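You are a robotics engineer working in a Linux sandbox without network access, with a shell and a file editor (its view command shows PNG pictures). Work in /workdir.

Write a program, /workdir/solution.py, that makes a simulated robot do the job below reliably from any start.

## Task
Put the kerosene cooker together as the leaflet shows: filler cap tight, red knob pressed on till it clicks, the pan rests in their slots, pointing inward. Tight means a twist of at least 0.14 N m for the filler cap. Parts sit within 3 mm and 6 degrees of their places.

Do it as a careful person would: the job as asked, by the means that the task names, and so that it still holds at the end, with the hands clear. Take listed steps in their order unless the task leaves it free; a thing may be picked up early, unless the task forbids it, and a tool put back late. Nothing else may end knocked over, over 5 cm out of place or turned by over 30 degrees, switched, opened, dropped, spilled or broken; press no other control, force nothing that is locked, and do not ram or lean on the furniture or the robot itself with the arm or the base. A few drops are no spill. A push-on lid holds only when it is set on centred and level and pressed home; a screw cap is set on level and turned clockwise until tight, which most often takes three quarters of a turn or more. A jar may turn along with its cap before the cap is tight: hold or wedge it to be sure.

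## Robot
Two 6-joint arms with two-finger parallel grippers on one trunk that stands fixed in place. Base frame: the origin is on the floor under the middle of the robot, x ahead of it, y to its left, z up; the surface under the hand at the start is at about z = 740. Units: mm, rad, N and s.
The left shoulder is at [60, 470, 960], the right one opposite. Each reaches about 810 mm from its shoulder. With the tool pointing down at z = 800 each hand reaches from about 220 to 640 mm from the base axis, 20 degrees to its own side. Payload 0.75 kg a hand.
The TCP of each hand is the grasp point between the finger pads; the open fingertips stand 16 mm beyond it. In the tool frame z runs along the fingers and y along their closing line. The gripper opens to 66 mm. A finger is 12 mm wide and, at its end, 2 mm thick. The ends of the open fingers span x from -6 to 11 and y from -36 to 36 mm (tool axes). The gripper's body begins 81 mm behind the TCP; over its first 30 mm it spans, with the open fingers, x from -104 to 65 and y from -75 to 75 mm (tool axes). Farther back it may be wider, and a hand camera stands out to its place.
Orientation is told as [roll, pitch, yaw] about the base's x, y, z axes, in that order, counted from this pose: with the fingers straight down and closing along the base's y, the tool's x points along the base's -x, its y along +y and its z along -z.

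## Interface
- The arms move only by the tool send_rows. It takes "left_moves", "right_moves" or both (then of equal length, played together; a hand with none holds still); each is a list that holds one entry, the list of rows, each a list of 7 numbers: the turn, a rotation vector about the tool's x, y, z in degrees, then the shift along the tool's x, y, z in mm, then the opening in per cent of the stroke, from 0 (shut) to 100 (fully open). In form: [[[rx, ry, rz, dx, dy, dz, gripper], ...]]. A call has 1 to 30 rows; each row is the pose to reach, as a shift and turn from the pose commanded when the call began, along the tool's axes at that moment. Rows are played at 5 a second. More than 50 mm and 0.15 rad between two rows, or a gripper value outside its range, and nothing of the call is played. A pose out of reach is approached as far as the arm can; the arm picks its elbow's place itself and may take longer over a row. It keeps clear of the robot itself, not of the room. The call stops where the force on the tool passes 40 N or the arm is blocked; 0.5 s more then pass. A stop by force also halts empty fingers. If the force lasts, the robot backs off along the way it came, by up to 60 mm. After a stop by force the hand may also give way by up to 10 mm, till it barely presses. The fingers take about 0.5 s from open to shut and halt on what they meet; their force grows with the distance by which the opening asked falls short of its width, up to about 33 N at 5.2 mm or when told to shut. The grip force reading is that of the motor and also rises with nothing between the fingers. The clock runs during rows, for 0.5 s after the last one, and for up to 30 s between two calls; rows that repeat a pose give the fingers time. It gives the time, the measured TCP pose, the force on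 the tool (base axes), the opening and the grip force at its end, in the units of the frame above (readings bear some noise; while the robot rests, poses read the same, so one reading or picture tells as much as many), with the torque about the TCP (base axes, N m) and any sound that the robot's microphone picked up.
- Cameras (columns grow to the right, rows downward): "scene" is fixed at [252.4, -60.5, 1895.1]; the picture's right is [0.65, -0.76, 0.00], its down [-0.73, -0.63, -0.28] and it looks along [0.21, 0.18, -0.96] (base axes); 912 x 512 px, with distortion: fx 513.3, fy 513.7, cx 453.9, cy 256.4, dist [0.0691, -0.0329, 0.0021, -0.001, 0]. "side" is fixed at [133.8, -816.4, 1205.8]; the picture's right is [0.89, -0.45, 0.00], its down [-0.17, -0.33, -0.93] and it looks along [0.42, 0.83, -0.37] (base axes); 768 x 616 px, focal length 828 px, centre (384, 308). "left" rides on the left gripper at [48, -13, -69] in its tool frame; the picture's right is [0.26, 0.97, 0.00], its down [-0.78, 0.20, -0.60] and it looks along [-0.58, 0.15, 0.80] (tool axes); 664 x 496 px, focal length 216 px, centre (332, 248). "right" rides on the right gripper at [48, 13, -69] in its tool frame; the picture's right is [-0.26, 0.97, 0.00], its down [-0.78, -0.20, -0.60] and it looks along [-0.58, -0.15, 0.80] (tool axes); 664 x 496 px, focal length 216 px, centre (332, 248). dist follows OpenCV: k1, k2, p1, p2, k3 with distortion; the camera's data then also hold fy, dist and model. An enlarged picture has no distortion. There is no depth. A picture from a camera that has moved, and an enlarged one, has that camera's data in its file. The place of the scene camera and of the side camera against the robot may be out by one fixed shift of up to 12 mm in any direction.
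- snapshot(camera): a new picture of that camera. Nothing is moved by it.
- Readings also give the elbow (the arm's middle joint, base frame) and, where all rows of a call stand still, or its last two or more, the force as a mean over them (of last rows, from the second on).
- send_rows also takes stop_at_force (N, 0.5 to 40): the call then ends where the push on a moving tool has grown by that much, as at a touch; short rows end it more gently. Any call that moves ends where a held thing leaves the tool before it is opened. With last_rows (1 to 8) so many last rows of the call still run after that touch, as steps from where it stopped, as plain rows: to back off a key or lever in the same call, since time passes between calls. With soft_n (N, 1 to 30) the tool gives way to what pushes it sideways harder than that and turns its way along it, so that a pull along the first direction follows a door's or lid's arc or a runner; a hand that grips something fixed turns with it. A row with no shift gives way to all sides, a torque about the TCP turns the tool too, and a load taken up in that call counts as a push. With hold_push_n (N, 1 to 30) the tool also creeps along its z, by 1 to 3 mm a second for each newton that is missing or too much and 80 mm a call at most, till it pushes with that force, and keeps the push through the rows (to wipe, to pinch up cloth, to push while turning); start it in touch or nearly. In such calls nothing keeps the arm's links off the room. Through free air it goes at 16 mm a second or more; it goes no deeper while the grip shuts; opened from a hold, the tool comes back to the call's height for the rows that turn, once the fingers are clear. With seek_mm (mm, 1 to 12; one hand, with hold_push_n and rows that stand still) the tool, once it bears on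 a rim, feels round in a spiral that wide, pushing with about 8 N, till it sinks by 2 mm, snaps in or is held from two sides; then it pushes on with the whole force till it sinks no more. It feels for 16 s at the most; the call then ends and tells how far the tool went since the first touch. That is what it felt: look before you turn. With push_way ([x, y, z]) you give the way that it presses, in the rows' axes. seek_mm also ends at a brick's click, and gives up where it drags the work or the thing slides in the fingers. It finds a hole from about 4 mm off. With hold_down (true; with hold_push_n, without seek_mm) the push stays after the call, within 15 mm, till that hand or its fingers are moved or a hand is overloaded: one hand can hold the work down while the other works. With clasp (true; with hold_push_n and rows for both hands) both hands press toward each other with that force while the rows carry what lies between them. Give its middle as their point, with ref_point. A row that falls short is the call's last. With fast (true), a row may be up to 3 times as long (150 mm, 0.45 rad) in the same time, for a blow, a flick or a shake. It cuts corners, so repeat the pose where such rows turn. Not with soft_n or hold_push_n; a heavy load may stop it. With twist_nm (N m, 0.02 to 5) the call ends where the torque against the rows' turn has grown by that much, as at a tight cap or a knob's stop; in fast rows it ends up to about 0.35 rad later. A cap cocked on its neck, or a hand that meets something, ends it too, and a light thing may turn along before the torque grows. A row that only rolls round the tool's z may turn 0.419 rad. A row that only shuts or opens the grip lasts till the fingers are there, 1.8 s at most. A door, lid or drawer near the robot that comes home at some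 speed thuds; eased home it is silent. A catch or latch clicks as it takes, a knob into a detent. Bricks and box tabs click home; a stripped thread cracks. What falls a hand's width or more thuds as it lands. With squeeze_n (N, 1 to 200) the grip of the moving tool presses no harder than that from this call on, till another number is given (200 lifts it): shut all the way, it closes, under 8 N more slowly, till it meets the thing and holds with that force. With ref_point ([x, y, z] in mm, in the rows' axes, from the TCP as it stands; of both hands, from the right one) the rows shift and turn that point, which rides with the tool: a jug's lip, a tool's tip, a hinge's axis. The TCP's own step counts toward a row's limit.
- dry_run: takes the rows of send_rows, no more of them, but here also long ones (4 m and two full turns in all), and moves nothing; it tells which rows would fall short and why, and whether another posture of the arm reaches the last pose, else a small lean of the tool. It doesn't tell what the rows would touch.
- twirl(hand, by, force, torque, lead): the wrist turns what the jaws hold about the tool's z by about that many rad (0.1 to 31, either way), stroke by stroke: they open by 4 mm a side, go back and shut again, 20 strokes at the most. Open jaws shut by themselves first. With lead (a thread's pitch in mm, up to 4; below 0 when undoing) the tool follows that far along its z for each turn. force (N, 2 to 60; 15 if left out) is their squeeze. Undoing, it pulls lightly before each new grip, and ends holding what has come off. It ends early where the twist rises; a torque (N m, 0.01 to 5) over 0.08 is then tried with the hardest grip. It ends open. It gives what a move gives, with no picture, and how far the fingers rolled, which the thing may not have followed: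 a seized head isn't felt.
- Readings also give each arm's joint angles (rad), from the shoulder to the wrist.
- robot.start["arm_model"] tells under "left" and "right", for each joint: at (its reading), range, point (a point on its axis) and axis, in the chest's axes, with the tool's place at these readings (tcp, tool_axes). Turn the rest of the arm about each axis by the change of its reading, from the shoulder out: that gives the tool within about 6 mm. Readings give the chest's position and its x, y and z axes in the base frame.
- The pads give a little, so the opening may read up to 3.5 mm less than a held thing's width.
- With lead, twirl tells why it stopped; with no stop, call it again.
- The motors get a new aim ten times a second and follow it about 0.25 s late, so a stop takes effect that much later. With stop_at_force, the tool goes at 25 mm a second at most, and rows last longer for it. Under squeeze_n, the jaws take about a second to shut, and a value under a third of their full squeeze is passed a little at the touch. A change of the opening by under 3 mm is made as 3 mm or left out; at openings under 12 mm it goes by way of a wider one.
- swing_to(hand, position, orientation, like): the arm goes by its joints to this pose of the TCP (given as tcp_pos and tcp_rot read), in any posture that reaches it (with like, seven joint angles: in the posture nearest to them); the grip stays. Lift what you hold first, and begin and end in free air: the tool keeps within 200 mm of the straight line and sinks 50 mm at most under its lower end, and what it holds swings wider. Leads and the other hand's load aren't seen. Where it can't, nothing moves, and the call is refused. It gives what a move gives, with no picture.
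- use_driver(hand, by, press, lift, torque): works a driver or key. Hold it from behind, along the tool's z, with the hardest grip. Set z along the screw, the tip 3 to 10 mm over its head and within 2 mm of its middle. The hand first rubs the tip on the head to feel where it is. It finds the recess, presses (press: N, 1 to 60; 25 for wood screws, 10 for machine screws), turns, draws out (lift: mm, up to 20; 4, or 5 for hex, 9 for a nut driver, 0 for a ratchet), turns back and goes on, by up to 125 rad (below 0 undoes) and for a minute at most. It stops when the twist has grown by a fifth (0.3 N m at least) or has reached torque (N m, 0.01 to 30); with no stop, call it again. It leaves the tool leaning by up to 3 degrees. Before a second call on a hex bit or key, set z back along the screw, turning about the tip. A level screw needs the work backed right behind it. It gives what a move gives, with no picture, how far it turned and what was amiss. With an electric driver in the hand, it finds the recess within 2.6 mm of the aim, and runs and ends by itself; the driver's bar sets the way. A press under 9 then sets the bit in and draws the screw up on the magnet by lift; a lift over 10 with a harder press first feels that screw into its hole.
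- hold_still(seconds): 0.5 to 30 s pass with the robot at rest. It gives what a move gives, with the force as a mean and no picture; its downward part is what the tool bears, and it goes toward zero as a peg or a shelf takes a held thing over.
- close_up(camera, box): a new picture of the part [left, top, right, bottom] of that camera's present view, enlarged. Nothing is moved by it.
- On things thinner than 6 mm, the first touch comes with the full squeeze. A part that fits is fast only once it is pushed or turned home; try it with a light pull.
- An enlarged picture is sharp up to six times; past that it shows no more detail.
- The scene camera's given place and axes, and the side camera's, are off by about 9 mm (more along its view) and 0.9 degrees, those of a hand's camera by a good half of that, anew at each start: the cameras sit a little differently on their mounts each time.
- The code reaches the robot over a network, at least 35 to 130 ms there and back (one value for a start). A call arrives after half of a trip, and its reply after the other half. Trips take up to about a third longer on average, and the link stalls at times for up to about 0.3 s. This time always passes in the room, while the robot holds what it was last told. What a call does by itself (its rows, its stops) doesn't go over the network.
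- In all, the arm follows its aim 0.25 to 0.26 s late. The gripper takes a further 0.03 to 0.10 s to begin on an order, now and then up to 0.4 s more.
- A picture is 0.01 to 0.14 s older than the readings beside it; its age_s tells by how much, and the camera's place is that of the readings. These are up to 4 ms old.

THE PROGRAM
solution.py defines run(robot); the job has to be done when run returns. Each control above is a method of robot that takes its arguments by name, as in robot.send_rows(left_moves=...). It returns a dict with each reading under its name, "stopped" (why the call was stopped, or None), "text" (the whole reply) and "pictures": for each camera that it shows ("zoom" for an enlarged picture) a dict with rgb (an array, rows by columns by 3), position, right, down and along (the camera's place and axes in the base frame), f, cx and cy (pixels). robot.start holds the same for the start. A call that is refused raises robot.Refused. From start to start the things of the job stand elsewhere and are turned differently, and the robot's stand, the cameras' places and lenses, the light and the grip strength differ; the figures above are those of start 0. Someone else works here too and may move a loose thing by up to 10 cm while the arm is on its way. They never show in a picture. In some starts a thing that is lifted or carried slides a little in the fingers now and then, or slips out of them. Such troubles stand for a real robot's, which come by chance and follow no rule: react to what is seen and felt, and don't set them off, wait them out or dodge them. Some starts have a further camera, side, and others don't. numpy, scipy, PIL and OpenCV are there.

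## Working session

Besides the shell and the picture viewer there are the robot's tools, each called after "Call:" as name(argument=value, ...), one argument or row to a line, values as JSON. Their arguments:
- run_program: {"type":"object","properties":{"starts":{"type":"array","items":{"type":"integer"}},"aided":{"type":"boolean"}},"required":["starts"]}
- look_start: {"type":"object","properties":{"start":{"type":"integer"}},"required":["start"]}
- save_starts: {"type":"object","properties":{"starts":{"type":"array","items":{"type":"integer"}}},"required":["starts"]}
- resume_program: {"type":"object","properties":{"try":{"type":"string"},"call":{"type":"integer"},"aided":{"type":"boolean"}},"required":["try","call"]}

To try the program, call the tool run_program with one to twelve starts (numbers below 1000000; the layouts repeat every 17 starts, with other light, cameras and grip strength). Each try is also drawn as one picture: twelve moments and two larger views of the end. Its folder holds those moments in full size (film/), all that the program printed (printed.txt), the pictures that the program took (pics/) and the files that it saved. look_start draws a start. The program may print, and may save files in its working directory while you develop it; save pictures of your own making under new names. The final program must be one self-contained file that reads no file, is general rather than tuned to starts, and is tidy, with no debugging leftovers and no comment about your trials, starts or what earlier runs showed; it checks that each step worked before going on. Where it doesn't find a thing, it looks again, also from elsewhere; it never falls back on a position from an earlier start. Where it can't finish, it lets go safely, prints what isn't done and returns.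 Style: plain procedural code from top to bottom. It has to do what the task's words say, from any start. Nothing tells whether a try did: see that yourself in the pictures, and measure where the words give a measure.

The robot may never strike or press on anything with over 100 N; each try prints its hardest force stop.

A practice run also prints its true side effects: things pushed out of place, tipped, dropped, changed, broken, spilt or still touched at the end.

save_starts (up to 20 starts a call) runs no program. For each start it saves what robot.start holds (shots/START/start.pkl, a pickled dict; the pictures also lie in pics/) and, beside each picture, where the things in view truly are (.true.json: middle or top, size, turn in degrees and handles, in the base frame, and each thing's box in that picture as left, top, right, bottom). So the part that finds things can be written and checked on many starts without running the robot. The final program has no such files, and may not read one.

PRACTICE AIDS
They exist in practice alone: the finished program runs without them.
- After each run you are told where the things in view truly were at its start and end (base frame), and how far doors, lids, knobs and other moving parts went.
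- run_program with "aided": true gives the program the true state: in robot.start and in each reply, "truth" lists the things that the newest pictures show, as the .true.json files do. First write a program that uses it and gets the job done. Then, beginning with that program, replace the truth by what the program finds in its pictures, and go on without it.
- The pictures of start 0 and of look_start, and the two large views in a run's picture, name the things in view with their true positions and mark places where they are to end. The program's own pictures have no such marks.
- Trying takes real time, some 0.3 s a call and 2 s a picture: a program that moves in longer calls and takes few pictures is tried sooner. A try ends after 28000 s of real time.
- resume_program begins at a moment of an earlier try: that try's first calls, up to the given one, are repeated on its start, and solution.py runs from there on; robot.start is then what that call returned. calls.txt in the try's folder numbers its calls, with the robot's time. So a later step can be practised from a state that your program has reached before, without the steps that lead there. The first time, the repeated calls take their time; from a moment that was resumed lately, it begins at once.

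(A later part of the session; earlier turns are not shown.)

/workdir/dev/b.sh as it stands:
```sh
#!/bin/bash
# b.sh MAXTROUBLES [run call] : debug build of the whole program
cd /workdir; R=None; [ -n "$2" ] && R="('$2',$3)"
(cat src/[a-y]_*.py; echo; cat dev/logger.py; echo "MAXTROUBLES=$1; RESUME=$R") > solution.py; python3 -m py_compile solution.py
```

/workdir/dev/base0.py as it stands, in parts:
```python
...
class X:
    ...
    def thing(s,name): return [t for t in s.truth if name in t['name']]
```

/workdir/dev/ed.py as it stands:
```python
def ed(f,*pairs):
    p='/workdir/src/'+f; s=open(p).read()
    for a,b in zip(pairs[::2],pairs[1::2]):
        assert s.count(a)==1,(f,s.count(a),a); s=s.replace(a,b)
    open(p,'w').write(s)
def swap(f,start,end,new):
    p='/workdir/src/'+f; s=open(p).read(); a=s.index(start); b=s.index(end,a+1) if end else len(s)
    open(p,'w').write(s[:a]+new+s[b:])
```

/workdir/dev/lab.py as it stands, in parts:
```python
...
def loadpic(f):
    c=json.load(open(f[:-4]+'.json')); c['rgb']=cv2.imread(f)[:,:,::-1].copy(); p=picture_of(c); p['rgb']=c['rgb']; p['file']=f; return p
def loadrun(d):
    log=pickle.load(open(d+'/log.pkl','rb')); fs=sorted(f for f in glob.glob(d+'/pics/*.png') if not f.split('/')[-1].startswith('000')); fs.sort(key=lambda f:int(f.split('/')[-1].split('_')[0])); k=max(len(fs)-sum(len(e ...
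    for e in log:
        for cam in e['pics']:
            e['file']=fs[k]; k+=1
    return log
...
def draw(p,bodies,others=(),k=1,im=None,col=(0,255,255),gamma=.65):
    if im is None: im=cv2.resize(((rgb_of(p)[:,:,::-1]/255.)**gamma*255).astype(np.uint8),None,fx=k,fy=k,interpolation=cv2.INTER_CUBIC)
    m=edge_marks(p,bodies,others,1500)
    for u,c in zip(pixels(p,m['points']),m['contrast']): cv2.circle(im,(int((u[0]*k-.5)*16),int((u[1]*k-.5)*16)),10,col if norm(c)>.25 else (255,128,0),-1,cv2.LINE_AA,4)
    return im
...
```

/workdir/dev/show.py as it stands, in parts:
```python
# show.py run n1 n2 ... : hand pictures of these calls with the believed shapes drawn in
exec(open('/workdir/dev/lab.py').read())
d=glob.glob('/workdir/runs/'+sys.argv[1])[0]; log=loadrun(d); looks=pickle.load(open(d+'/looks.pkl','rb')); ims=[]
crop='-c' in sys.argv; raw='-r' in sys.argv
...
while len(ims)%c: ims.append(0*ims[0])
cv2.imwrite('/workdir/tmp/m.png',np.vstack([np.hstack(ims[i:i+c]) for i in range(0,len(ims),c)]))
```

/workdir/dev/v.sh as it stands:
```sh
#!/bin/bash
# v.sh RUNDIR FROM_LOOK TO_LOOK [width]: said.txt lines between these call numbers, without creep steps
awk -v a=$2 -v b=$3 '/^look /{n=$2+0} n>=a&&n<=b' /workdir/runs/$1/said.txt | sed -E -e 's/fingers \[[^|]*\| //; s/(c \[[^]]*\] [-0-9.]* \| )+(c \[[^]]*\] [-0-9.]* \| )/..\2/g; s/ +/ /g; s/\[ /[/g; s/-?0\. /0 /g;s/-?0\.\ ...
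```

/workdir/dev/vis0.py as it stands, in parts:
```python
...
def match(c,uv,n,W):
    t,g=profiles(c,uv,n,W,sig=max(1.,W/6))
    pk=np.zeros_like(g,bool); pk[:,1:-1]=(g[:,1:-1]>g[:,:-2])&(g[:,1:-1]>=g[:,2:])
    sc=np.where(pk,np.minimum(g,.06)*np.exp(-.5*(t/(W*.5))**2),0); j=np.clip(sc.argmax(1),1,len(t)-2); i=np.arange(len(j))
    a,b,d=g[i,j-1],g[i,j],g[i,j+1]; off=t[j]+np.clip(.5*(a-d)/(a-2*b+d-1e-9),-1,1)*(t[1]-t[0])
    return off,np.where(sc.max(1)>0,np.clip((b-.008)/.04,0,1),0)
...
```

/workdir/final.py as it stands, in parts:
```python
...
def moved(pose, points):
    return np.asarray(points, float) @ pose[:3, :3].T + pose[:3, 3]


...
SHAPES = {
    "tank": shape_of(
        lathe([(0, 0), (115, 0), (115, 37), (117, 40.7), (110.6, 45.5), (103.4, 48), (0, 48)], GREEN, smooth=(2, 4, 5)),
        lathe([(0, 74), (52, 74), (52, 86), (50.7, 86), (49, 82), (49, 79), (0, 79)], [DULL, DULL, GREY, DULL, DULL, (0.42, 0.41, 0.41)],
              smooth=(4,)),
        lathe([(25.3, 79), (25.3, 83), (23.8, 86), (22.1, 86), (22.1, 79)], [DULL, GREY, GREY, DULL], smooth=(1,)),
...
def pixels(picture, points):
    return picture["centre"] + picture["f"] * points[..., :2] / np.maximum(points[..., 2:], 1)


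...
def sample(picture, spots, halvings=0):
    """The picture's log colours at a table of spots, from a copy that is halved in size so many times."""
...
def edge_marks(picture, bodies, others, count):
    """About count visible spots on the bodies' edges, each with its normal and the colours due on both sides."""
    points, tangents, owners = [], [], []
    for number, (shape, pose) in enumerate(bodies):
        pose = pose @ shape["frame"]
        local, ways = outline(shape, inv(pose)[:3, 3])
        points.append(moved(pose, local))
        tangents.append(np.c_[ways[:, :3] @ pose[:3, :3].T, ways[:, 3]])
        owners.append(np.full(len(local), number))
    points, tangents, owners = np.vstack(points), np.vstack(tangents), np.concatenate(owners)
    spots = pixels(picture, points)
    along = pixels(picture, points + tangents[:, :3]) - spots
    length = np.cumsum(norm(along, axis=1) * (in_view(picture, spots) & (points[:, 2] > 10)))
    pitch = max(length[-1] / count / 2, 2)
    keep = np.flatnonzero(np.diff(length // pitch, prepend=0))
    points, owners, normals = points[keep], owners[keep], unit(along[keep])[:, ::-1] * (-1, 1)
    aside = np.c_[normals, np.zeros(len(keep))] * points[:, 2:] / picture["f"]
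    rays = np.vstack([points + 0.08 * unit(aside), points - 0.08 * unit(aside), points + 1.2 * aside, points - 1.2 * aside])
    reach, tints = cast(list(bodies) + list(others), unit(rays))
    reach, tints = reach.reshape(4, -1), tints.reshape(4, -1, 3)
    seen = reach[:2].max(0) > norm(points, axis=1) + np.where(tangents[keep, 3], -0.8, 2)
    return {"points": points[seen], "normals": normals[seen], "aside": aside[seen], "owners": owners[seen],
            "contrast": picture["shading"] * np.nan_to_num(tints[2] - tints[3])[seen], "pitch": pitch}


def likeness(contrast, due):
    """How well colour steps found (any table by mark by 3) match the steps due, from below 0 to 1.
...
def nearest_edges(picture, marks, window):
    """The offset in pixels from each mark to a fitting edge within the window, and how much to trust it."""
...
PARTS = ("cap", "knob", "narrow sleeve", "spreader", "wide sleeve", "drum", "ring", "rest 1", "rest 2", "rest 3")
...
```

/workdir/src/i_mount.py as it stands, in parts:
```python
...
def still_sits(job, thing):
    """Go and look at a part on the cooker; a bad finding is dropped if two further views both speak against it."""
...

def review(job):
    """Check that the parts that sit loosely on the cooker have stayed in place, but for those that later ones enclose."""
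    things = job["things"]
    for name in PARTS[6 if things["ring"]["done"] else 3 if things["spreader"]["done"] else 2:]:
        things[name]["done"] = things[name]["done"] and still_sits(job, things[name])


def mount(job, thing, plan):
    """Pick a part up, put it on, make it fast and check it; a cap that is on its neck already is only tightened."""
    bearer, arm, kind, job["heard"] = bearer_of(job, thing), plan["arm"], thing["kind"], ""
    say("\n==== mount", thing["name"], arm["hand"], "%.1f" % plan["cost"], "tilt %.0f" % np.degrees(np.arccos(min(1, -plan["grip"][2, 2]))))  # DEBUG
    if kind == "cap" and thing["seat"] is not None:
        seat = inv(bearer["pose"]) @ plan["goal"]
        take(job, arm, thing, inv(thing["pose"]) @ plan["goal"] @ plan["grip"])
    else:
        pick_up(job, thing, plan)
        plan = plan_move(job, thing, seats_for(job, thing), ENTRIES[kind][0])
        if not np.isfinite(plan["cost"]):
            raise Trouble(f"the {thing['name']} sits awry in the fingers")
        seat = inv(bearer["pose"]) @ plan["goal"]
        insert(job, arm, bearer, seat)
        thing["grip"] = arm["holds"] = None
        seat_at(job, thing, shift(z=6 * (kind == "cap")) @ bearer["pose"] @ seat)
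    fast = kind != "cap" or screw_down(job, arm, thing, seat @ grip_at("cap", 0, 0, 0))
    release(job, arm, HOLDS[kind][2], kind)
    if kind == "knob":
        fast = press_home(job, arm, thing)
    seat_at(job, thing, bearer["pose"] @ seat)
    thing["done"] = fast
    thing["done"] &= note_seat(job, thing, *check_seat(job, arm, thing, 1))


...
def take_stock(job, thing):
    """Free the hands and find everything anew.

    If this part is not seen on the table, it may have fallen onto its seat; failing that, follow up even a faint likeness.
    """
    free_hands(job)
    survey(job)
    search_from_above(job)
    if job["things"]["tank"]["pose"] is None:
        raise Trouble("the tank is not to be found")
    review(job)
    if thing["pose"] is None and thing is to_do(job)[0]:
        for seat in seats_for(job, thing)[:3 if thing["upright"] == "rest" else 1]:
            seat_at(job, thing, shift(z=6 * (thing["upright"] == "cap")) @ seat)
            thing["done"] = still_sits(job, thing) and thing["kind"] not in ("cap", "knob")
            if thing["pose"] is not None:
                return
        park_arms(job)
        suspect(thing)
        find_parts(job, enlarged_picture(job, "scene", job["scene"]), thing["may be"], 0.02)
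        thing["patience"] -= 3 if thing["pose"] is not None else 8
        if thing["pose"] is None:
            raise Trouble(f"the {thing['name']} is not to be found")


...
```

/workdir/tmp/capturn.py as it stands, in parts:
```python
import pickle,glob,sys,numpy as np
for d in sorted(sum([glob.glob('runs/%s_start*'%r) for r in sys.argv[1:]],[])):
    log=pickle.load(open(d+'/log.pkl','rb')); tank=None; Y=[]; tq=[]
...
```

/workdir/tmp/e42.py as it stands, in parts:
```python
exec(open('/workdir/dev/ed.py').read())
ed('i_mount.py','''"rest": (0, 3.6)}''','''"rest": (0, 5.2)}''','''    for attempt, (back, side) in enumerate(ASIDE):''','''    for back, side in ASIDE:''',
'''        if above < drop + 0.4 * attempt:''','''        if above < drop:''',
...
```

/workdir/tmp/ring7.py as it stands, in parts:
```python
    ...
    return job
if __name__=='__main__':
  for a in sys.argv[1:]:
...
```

```bash
cd /workdir; grep -a -B1 "SEATED spreader 1.5" runs/04[0-5]_*/said.txt | grep -a "measure" | sed 's/.*_start\([0-9]*\).*measure/\1/' | cut -c1-70 | sort -k2 -n | awk '{printf "%s;  ", $0; if(NR%3==0) print ""}'; echo; grep -a -A3 "==== mount drum" runs/045_start207/said.txt | head -0; grep -a -n -B3 -A8 "SEATED drum 1 " runs/045_start207/said.txt | cut -c1-250
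```

```text
95 0.32 278 [ 0.3 -0.2 -0.   0.4  0.8  1.9] | ;  111 0.33 274 [ 0.1 -0.3 -0.  -0.3  0.4 -0.1] | ;  130 0.35 279 [ 0.1 -0.   0.  -0.4  0.1  0. ] | ;  
90 0.36 286 [ 0.3 -0.5 -0.   0.3  0.3  2.1] | ;  122 0.37 264 [-0.  -1.  -0.  -0.1 -0.2  0.9] | ;  122 0.38 252 [-0.1 -0.2 -0.   0.5  0.3  1.4] | ;  
128 0.38 289 [-0.9  0.6  0.  -0.1  0.1  2. ] | ;  95 0.38 281 [-1.2 -0.4 -0.  -0.3  0.1  1.7] | ;  90 0.40 276 [-0.2 -0.1 -0.  -0.2  0.3  0.6] | ;  
129 0.42 291 [-0.4 -1.1 -0.  -0.2 -0.1  1.4] | ;  96 0.42 300 [-0.2 -0.2 -0.  -0.6  0.2  0.6] | ;  101 0.43 276 [ 0.1 -1.3 -0.  -0.4  0.7  1.9] | ;  
114 0.43 301 [ 0.5 -0.2 -0.  -0.6  0.2  0.3] | ;  90 0.43 289 [-1.  -0.4 -0.   0.1 -0.1  2.2] | ;  108 0.45 298 [ 0.1 -0.1  0.  -0.6  0.2  1. ] | ;  
90 0.46 280 [ 0.5 -3.5 -0.  -0.5  0.3  4.6] | ;  99 0.46 279 [-0.1 -0.3 -0.  -0.3  0.4  0.7] | ;  102 0.47 280 [-0.3 -0.2 -0.  -0.   0.7 -0.1] | ;  
212 0.47 291 [ 0.1 -0.2  0.  -0.5 -0.   0. ] | ;  89 0.47 284 [-0.  -0.2  0.  -0.6 -0.1  0.4] | ;  105 0.48 274 [-0.5  0.3 -0.   0.6 -0.9  3.2] | ;  
108 0.48 291 [ 0.  -1.1  0.  -0.4 -0.   1.6] | ;  115 0.49 276 [ 0.  -0.3  0.  -0.5  0.2  0.7] | ;  97 0.49 277 [ 0.  -0.3 -0.  -0.5  0.5  0.4] | ;  
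107 0.50 279 [-0.1 -0.  -0.  -0.2  0.4  1. ] | ;  108 0.50 276 [-0.1  0.1 -0.   0.   0.5  1.6] | ;  117 0.50 275 [ 0.3  0.1  0.   0.1 -0.5  2.2] | ;  
207 0.50 290 [-0.1 -1.2  0.  -0.4  0.3  1.7] | ;  87 0.50 276 [-0.2 -1.1 -0.  -0.   0.3  2.5] | ;  106 0.52 284 [ 0.1 -0.3  0.  -0.4  0.1  1.4] | ;  
112 0.52 296 [-0.3 -1.5 -0.  -0.4  0.3  1.5] | ;  98 0.53 300 [ 0.3 -0.8  0.  -0.2  0.4  1.9] | ;  110 0.54 274 [ 0.  -0.3 -0.  -0.9  0.1  0.8] | ;  
119 0.54 290 [ 0.  -0.4  0.  -0.9  0.4  0.8] | ;  127 0.54 295 [ 0.3 -0.2  0.  -0.8  0.   1.5] | ;  92 0.56 262 [-0.   0.3  0.   0.2  0.5  1. ] | ;  
88 0.60 270 [ 0.2 -0.4  0.  -0.4  0.1  0.7] | ;  105 0.61 271 [ 0.1 -0.5  0.  -0.2  0.2  1.5] | ;  208 0.61 269 [ 0.  -0.6 -0.  -0.1  0.2  1.4] | ;  
94 0.61 266 [-0.2  0.1 -0.   0.4  0.1  0.7] | ;  113 0.63 277 [ 0.2 -0.1  0.   0.   0.2  2. ] | ;  115 0.64 296 [ 0.1 -1.2 -0.  -0.2 -0.1  2.4] | ;  
118 0.64 280 [-0.1 -0.8 -0.  -0.5  0.5  2.2] | ;  124 0.64 271 [-0.4 -0.1 -0.  -0.2  0.2  1.4] | ;  83 0.65 303 [-0.  -0.3 -0.  -0.  -0.1  2.1] | ;  
86 0.65 266 [ 0.1 -0.8  0.  -0.6  0.4  0.6] | ;  109 0.66 280 [ 0.1 -0.5  0.  -0.7 -0.   1. ] | ;  93 0.66 282 [ 0.1 -0.2 -0.  -0.7  0.   0.7] | ;  
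116 0.67 279 [ 0.8 -0.2 -0.  -0.7 -0.6  2.2] | ;  120 0.67 300 [ 0.3 -0.5  0.  -0.7  0.5  1.4] | ;  121 0.68 262 [ 0.3  0.1  0.  -0.2 -0.8  2.4] | ;  
91 0.69 289 [-0.3 -0.1 -0.  -1.1  0.   1. ] | ;  125 0.71 288 [-0.1 -1.3 -0.  -0.7 -0.4  1.9] | ;  85 0.72 276 [ 0.   0.   0.  -1.1  0.2  0.6] | ;  
103 0.73 282 [-0.2 -0.1 -0.  -1.2  0.5  0.7] | ;  123 0.74 271 [ 0.  -0.1 -0.  -1.   0.4  0.7] | ;  121 0.76 293 [ 0.2 -1.1  0.  -0.3  0.   2.8] | ;  
203 0.80 273 [-0.1  0.   0.  -0.4 -0.  -0. ] | ;  100 0.84 287 [-0.5  0.2 -0.   0.9  0.7  1.7] | ;  126 0.85 279 [ 0.2  0.4  0.  -0.4  0.2 -0.1] | ;  
104 0.88 279 [ 0.1  0.3  0.  -0.7 -0.1  2.1] | ;  208 0.96 257 [-0.5  0.2 -0.  -0.1 -0.1 -0.4] | ;  
145-look 512 | grip 0.93 0.76 [ 0.1  0.6 -0.  -0.  -0.  -0.1] | ring 4 0.00 0 [0. 0. 0. 0. 0. 0.] | tank 6 0.57 2359 [ 0.   0.   0.2 -0.9 -0.3 -1. ] | 
146-above 0.4 [] | 
147-look 516 | ring 4 0.58 103 [ 0.1  0.   0.   0.1 -0.3  0.2] | tank 6 0.58 2446 [-0.1 -0.1 -0.3  0.3  0.8  0.7] | measure 0.78 534 [ 0.1 -0.3  0.   0.2 -0.2 -0.2] | 
148:SEATED drum 1 [ 0.1 -0.3  0.   0.2 -0.2 -0.2] | 
149-look 519 | ring 4 0.78 649 [ 0.  -0.  -0.2 -0.6  0.4 -0.1] | tank 6 0.73 3208 [-0.1  0.1  0.1 -0.7 -1.   0.2] | measure 0.50 290 [-0.1 -1.2  0.  -0.4  0.3  1.7] | 
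150-SEATED spreader 1.5 [-0.1 -1.2  0.  -0.4  0.3  1.7] | 
151-look 522 | ring 4 0.80 777 [ 0.1 -0.2 -0.2 -0.6 -0.4  0.2] | tank 6 0.74 2591 [-0.  -0.   0.2  0.9  0.6 -0.2] | measure 0.90 260 [ 0.1  0.2 -0.  -0.2 -0.  -1.4] | 
152-SEATED wide sleeve 1.5 [ 0.1  0.2 -0.  -0.2 -0.  -1.4] | 
153-look 525 | ring 4 0.76 797 [ 0.1 -0.  -0.1 -0.5 -0.2  0.5] | tank 6 0.71 2506 [ 0.  -0.   0.2  0.8  0.4 -0.3] | measure 0.89 454 [ 0.2 -0.5 -0.   0.1  0.1 -0.8] | 
154-SEATED drum 1.5 [ 0.2 -0.5 -0.   0.1  0.1 -0.8] | 
155-CHECKPOINT 525 | 
156-drag total 3.8 2268 | 
```

```bash
cd /workdir; cat dev/show.py; cat > tmp/spr.py <<'E'
exec(open('/workdir/dev/lab.py').read())
import re
def cases(runs,word='SEATED spreader 1.5'):
    for d in sorted(sum([glob.glob('runs/%s_start*'%r) for r in runs],[])):
        txt=open(d+'/said.txt').read(); L=None
        for m in re.finditer(r'look (\d+) [^\n]*\n'+word,txt):
            if L is None: L=pickle.load(open(d+'/looks.pkl','rb')); log={e['n']:e for e in loadrun(d)}
            n=int(m.group(1)); yield d,n,L[n],loadpic(log[n]['file'])
if __name__=='__main__':
    ims=[]
    for d,n,l,p in cases(['040','042']):
        if d.endswith(('t95','111','t90','t85')):
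            bodies=[(SHAPES[k],l['view']@T) for k,T in l['things']]; i=[k for k,T in l['things']].index('spreader')
            u=pixels(p,moved(bodies[i][1],(0,0,10))).astype(int)
            im=draw(p,[bodies[i]],bodies[:i]+bodies[i+1:],k=4); ims.append(im[4*(u[1]-45):4*(u[1]+45),4*(u[0]-45):4*(u[0]+45)])
            print(d,n)
    cv2.imwrite('tmp/m.png',np.vstack([np.hstack(ims[:4]),np.hstack(ims[-4:])]))
E
python3 tmp/spr.py
```

```text
# show.py run n1 n2 ... : hand pictures of these calls with the believed shapes drawn in
exec(open('/workdir/dev/lab.py').read())
d=glob.glob('/workdir/runs/'+sys.argv[1])[0]; log=loadrun(d); looks=pickle.load(open(d+'/looks.pkl','rb')); ims=[]
crop='-c' in sys.argv; raw='-r' in sys.argv
for n in [int(a) for a in sys.argv[2:] if a[0]!='-']:
    e=log[n-1]; p=loadpic(e['file']); L=looks.get(n); k=2 if crop else 1
    B=[]
    if L:
        B=[(SHAPES[a],L['view']@T) for a,T in L['things']]+[(FINGERS[s],L['mount']@shift(0,s*L['width']/2)) for s in(-1,1)]
        if L['held']: B.append((SHAPES[L['held'][0]],L['mount']@L['held'][1]))
    im=draw(p,B,k=k) if B and not raw else cv2.resize((255*(p['rgb'][:,:,::-1]/255.)**.65).astype(np.uint8),None,fx=k,fy=k,interpolation=cv2.INTER_CUBIC)
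    im=im[250:746,332:996].copy() if crop else cv2.resize(im,(664,496)); cv2.putText(im,str(n),(5,20),0,.7,(0,0,255),2); ims.append(im)
c=min(len(ims),3)
while len(ims)%c: ims.append(0*ims[0])
cv2.imwrite('/workdir/tmp/m.png',np.vstack([np.hstack(ims[i:i+c]) for i in range(0,len(ims),c)]))
runs/040_start85 621
runs/040_start90 417
runs/040_start90 472
runs/040_start90 475
runs/040_start90 478
runs/040_start95 458
runs/040_start95 461
runs/042_start111 543
```

View /workdir/tmp/m.png

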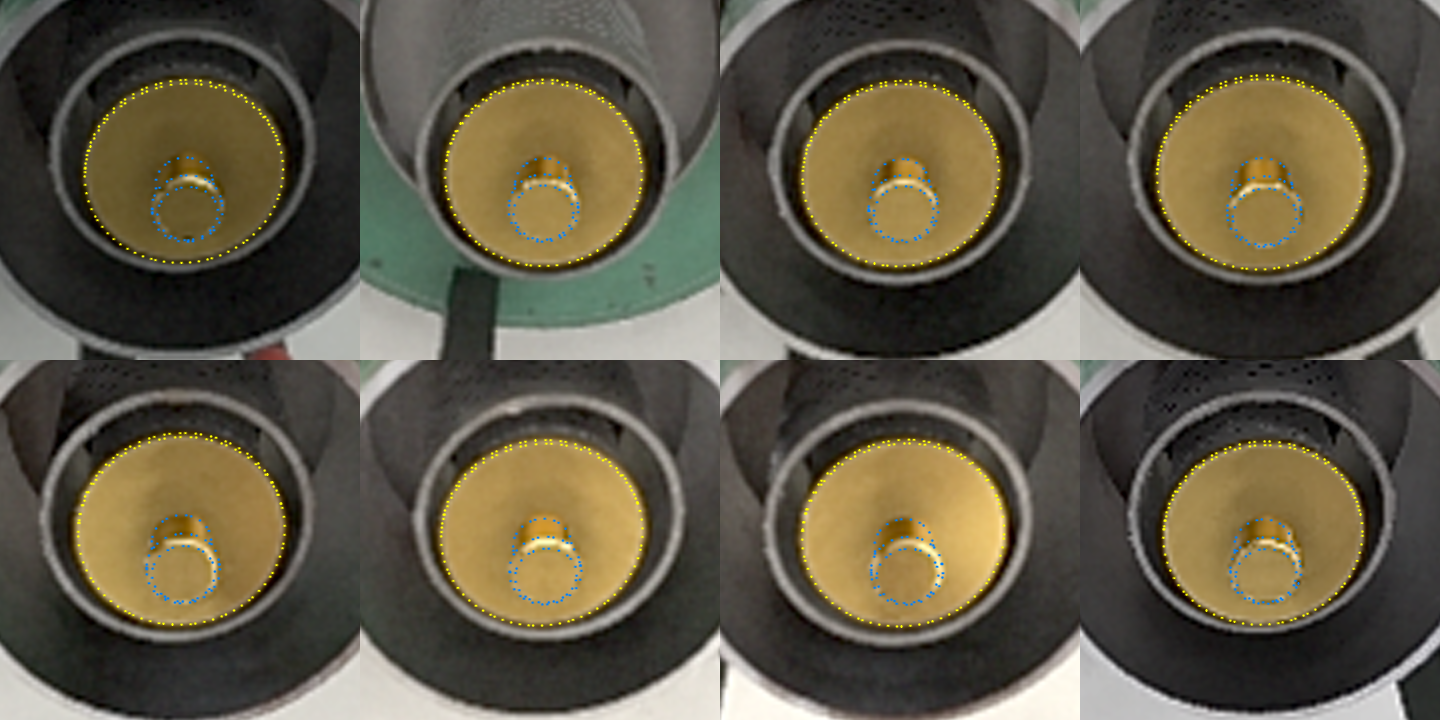

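```bash
cd /workdir; cat > tmp/seatstat.py <<'E'
import glob,re,sys,collections,numpy as np
np.set_printoptions(suppress=True,precision=2,linewidth=200)
R=collections.defaultdict(list); none=[]
for d in sorted(sum([glob.glob('runs/%s_start*'%r) for r in sys.argv[1:]],[])):
    L=open(d+'/said.txt').read().split('\n')
    for a,b in zip(L,L[1:]):
        if 'measure' in a:
            s=[float(x) for x in re.findall(r'measure ([\d.]+)',a)]
            m=re.match(r'SEATED ([a-z ]+?) (?:\d )?(1|1.5) \[(.*?)\]',b)
            if m: R[m.group(1),m.group(2)].append([s[-1]]+[float(x) for x in m.group(3).split()])
            else: none.append((d[5:],a.split('|')[0],s))
for k,v in sorted(R.items()):
    v=np.array(v); print(k,len(v),'score',np.percentile(v[:,0],[0,5,50]),'tilt max %.1f'%np.hypot(v[:,1],v[:,2]).max(),'xy max %.1f'%np.hypot(v[:,4],v[:,5]).max(),'z',np.percentile(v[:,6],[0,50,95,100]))
print(none)
E
python3 tmp/seatstat.py 040 041 042 043 045
```

```text
('cap', '1') 52 score [0.39 0.51 0.69] tilt max 1.2 xy max 1.6 z [-5.3  -0.55  0.29  0.6 ]
('drum', '1') 52 score [0.4  0.53 0.72] tilt max 1.8 xy max 2.4 z [-2.6  -0.7   0.14  0.4 ]
('drum', '1.5') 55 score [0.47 0.65 0.84] tilt max 1.1 xy max 1.7 z [-1.9  -0.6   1.05  2.3 ]
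('knob', '1') 54 score [0.54 0.71 0.82] tilt max 1.3 xy max 2.0 z [-2.8  -0.5   0.33  0.9 ]
('narrow sleeve', '1') 52 score [0.65 0.73 0.81] tilt max 1.6 xy max 1.0 z [-1.4 -0.7 -0.3  0.3]
('narrow sleeve', '1.5') 3 score [0.94 0.94 0.97] tilt max 1.3 xy max 0.3 z [-1.4  -1.1  -0.83 -0.8 ]
('rest', '1') 156 score [0.61 0.72 0.87] tilt max 4.4 xy max 3.1 z [-2.1  -0.2   1.62  4.2 ]
('rest', '1.5') 167 score [0.64 0.69 0.89] tilt max 2.1 xy max 2.7 z [-1.6  0.2  1.2  2. ]
('ring', '1') 55 score [0.53 0.61 0.75] tilt max 3.4 xy max 2.5 z [-2.7   0.9   2.26  2.9 ]
('ring', '1.5') 68 score [0.44 0.51 0.66] tilt max 2.5 xy max 2.4 z [-2.9   0.15  1.36  1.7 ]
('spreader', '1') 52 score [0.76 0.78 0.86] tilt max 2.3 xy max 1.5 z [-1.7  -0.85  0.04  0.3 ]
('spreader', '1.5') 62 score [0.32 0.36 0.53] tilt max 3.5 xy max 1.3 z [-0.4   1.4   2.49  4.6 ]
('wide sleeve', '1') 52 score [0.6  0.62 0.78] tilt max 1.9 xy max 1.3 z [-1.1  -0.6  -0.01  0.4 ]
('wide sleeve', '1.5') 58 score [0.36 0.51 0.84] tilt max 1.1 xy max 0.9 z [-2.5  -1.4  -0.29  0.1 ]
[('040_start83', 'look 144 ', []), ('040_start85', 'look 374 ', []), ('040_start86', 'look 182 ', []), ('040_start87', 'look 178 ', []), ('040_start88', 'look 196 ', []), ('040_start88', 'TROUBLE 197 the right arm stopped: stopped in row 2 (right hand): the held thing left the tool; the commanded pose is now the measured one ', []), ('040_start88', 'look 328 ', []), ('040_start88', 'look 914 ', []), ('040_start88', 'TROUBLE 916 the left arm stopped: stopped in row 4 (left hand): the held thing left the tool; the commanded pose is now the measured one ', []), ('040_start89', 'look 236 ', []), ('040_start90', 'look 187 ', []), ('040_start90', 'look 401 ', []), ('040_start90', 'TROUBLE 402 the right arm stopped: stopped in row 4 (right hand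): the held thing left the tool; the commanded pose is now the measured one ', []), ('040_start91', 'look 179 ', []), ('040_start92', 'look 153 ', []), ('040_start93', 'look 176 ', []), ('040_start94', 'look 244 ', []), ('040_start95', 'look 221 ', []), ('040_start95', 'look 455 ', [0.3, 0.39]), ('041_start100', 'look 149 ', []), ('041_start101', 'look 249 ', []), ('041_start102', 'look 380 ', []), ('041_start103', 'look 234 ', []), ('041_start104', 'look 167 ', []), ('041_start105', 'look 60 ', []), ('041_start105', 'TROUBLE 62 the right arm stopped: stopped in row 5 (right hand): the held thing left the tool; the commanded pose is now the measured one ', []), ('041_start105', 'look 228 ', []), ('041_start105', '==== move ring ring left [560. 342.] 1.0 lean 0 tilt 2 ', []), ('041_start105', 'TROUBLE 621 the left arm stopped: stopped in row 7 (left hand): the held thing left the tool; the commanded pose is now the measured one ', []), ('041_start106', 'look 221 ', []), ('041_start107', 'look 189 ', []), ('041_start96', 'look 145 ', []), ('041_start97', 'look 209 ', []), ('041_start98', 'look 322 ', []), ('041_start99', 'look 214 ', []), ('042_start108', 'look 181 ', []), ('042_start108', 'look 471 ', []), ('042_start108', 'TROUBLE 473 the left arm stopped: stopped in row 5 (left hand): the held thing left the tool; the commanded pose is now the measured one ', []), ('042_start109', 'look 141 ', []), ('042_start109', 'look 664 ', []), ('042_start109', 'TROUBLE 665 the left arm stopped: stopped in row 4 (left hand): the held thing left the tool; the commanded pose is now the measured one ', []), ('042_start110', 'look 188 ', []), ('042_start110', 'look 199 ', []), ('042_start111', 'look 241 ', []), ('042_start111', 'look 338 ', []), ('042_start111', 'TROUBLE 340 the right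 arm stopped: stopped in row 5 (right hand): the held thing left the tool; the commanded pose is now the measured one ', []), ('042_start112', 'look 211 ', []), ('042_start113', 'look 169 ', []), ('042_start114', 'look 208 ', []), ('042_start114', 'look 240 ', []), ('042_start115', 'look 424 ', []), ('042_start116', 'look 186 ', []), ('042_start117', 'look 161 ', []), ('042_start117', 'look 606 ', []), ('042_start117', 'TROUBLE 607 the left arm stopped: stopped in row 4 (left hand): the held thing left the tool; the commanded pose is now the measured one ', []), ('042_start118', 'look 345 ', []), ('042_start119', 'look 375 ', []), ('043_start108', 'look 178 ', []), ('043_start108', 'look 722 ', []), ('043_start108', 'TROUBLE 723 the left arm stopped: stopped in row 4 (left hand): the held thing left the tool; the commanded pose is now the measured one ', []), ('043_start120', 'look 189 ', []), ('043_start121', 'look 183 ', []), ('043_start122', 'look 204 ', []), ('043_start123', 'look 206 ', []), ('043_start124', 'look 328 ', []), ('043_start125', 'look 198 ', []), ('043_start126', 'look 167 ', []), ('043_start127', 'look 171 ', []), ('043_start128', 'look 226 ', []), ('043_start129', 'look 216 ', []), ('043_start130', 'look 165 ', []), ('045_start203', 'look 276 ', []), ('045_start207', 'look 211 ', []), ('045_start208', 'look 201 ', []), ('045_start212', 'look 166 ', []), ('045_start212', 'look 176 ', [])]
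```

```bash
cd /workdir; cat > tmp/spr2.py <<'E'
exec(open('/workdir/tmp/spr.py').read().split("if __name__")[0])
for d,n,l,p in cases(['042']):
    if d.endswith('111'):
        bodies=[(SHAPES[k],l['view']@T) for k,T in l['things']]; i=[k for k,T in l['things']].index('spreader')
        m=edge_marks(p,[bodies[i]],bodies[:i]+bodies[i+1:],500)
        for j in (5,25,45,65):
            off=np.arange(-4,4.1,1.); line=pixels(p,m['points'][j])+off[:,None]*m['normals'][j]
            t=sample(p,line[None])[0]; print('due',m['contrast'][j]); print(' lum',t.mean(1)); print(' hue',t[:,0]-t[:,2])
        o,tr=nearest_edges(p,m,2); print(np.c_[o,tr,norm(m['contrast'],axis=1)][::4].T)
E
python3 tmp/spr2.py
```

```text
due [-0.97 -0.53  0.58]
 lum [-0.7  -0.71 -0.71 -0.65 -0.93 -1.58 -1.55 -1.51 -1.53]
 hue [1.71 1.72 1.69 1.44 1.35 1.34 0.54 0.28 0.26]
due [-0.64 -0.24  0.84]
 lum [-0.63 -0.64 -0.61 -0.49 -1.17 -1.82 -1.62 -1.43 -1.75]
 hue [1.72 1.72 1.62 1.21 1.34 1.05 0.25 0.03 0.06]
due [-0.97 -0.53  0.58]
 lum [-0.78 -0.75 -0.75 -0.67 -1.12 -2.01 -1.6  -0.73 -0.68]
 hue [1.76 1.72 1.71 1.4  1.54 1.01 0.43 0.06 0.03]
due [-0.64 -0.24  0.84]
 lum [-0.74 -0.76 -0.77 -0.74 -0.68 -1.28 -1.5  -1.41 -1.46]
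 hue [1.67 1.7  1.7  1.58 1.24 1.25 0.78 0.16 0.05]
[[ 0.72 -1.75 -0.05 -0.13 -0.51 -1.75 -1.75 -0.18 -1.75 -0.52  1.19  0.1   0.46  0.66  0.9   0.6   1.86  0.44 -1.72 -1.75 -1.75  0.29 -1.75 -0.07  1.62  0.97 -0.48  0.63  0.4   0.38  0.64  0.64
  -0.48  0.45  0.11 -0.06  0.56  0.41  0.56 -0.02 -0.82  1.08 -0.05 -0.62 -0.06]
 [ 0.23  0.    0.59  0.61  0.02  0.    0.    0.04  0.    0.52  1.    0.33  0.53  0.58  0.02  0.37  1.    0.15  0.64  0.    0.    0.27  0.    0.52  1.    1.    1.    1.    0.4   0.4   0.4   0.4
   0.4   0.4   0.4   0.4   0.4   0.4   0.4   0.4   0.4   0.4   0.4   0.4   0.4 ]
 [ 1.25  1.25  1.09  1.09  1.09  1.09  1.09  1.09  1.25  1.1   1.25  1.25  1.25  1.25  1.25  1.09  1.09  1.09  1.1   1.1   1.09  1.25  1.25  1.25  1.25  1.1   1.1   1.1   0.21  0.21  0.21  0.06
   0.15  0.06  0.    0.    0.    0.    0.    0.06  0.06  0.06  0.    0.    0.06]]
```

```bash
cd /workdir; python3 - <<'E'
exec(open('/workdir/dev/ed.py').read())
swap('i_mount.py','def review(job):','def mount(','''def covered(job, name):
    """Whether a later part of the burner, or the ring, is on the cooker."""
    return any(job["things"][later]["seat"] is not None for later in PARTS[PARTS.index(name) + 1:7])


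def review(job):
    """Check that the parts that sit loosely on the cooker have stayed in place, but for those that later ones hide."""
    things = job["things"]
    for name in PARTS[6 if things["ring"]["done"] else 3 if covered(job, "narrow sleeve") else 2:]:
        things[name]["done"] = things[name]["done"] and still_sits(job, things[name])


''')
ed('i_mount.py','''    If this part is not seen on the table, it may have fallen onto its seat; failing that, follow up even a faint likeness.
''','''    If this part is not seen on the table, it may be hidden on its seat by later ones, or have fallen onto it;
    failing that, follow up even a faint likeness.
''',
'''            thing["done"] = still_sits(job, thing) and thing["kind"] not in ("cap", "knob")
''','''            thing["done"] = (covered(job, thing["name"]) or still_sits(job, thing)) and thing["kind"] not in ("cap", "knob")
''')
E
dev/v.sh 045_start203 385 440 300 | cut -c1-300 | grep -a -B6 -A3 TROUBLE; grep -a "TROUBLE" runs/045*/said.txt
```

```text
look 385 | tank 10 0.47 1274 [-0.1 0 0 0 1.3 0.2] | spreader 1 1.00 353 [0 0 0 -0.3 -1.3 0.8] | 
TROUBLE 386 the right hand meets something on its way down | 
CHECKPOINT 386 | 
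tank 0.64 | 
look 401 | spreader 7 0.80 1463 [-0.3 -0.1 -0.1 0.7 -2.5 0.5] | tank 3 0.80 2788 [0.2 0 0 -0.8 1.6 -1. ] | measure 0.94 269 [-0.1 1.2 0 0.2 0.1 -0.8] | 
runs/045_start203/said.txt:TROUBLE 386 the right hand meets something on its way down | 
runs/045_start208/said.txt:TROUBLE 277 the narrow sleeve slides in the fingers | 
runs/045_start208/said.txt:TROUBLE 403 the wide sleeve is not where it was | 
```

```bash
cd /workdir; dev/b.sh 7
```

```text
(no output)
```

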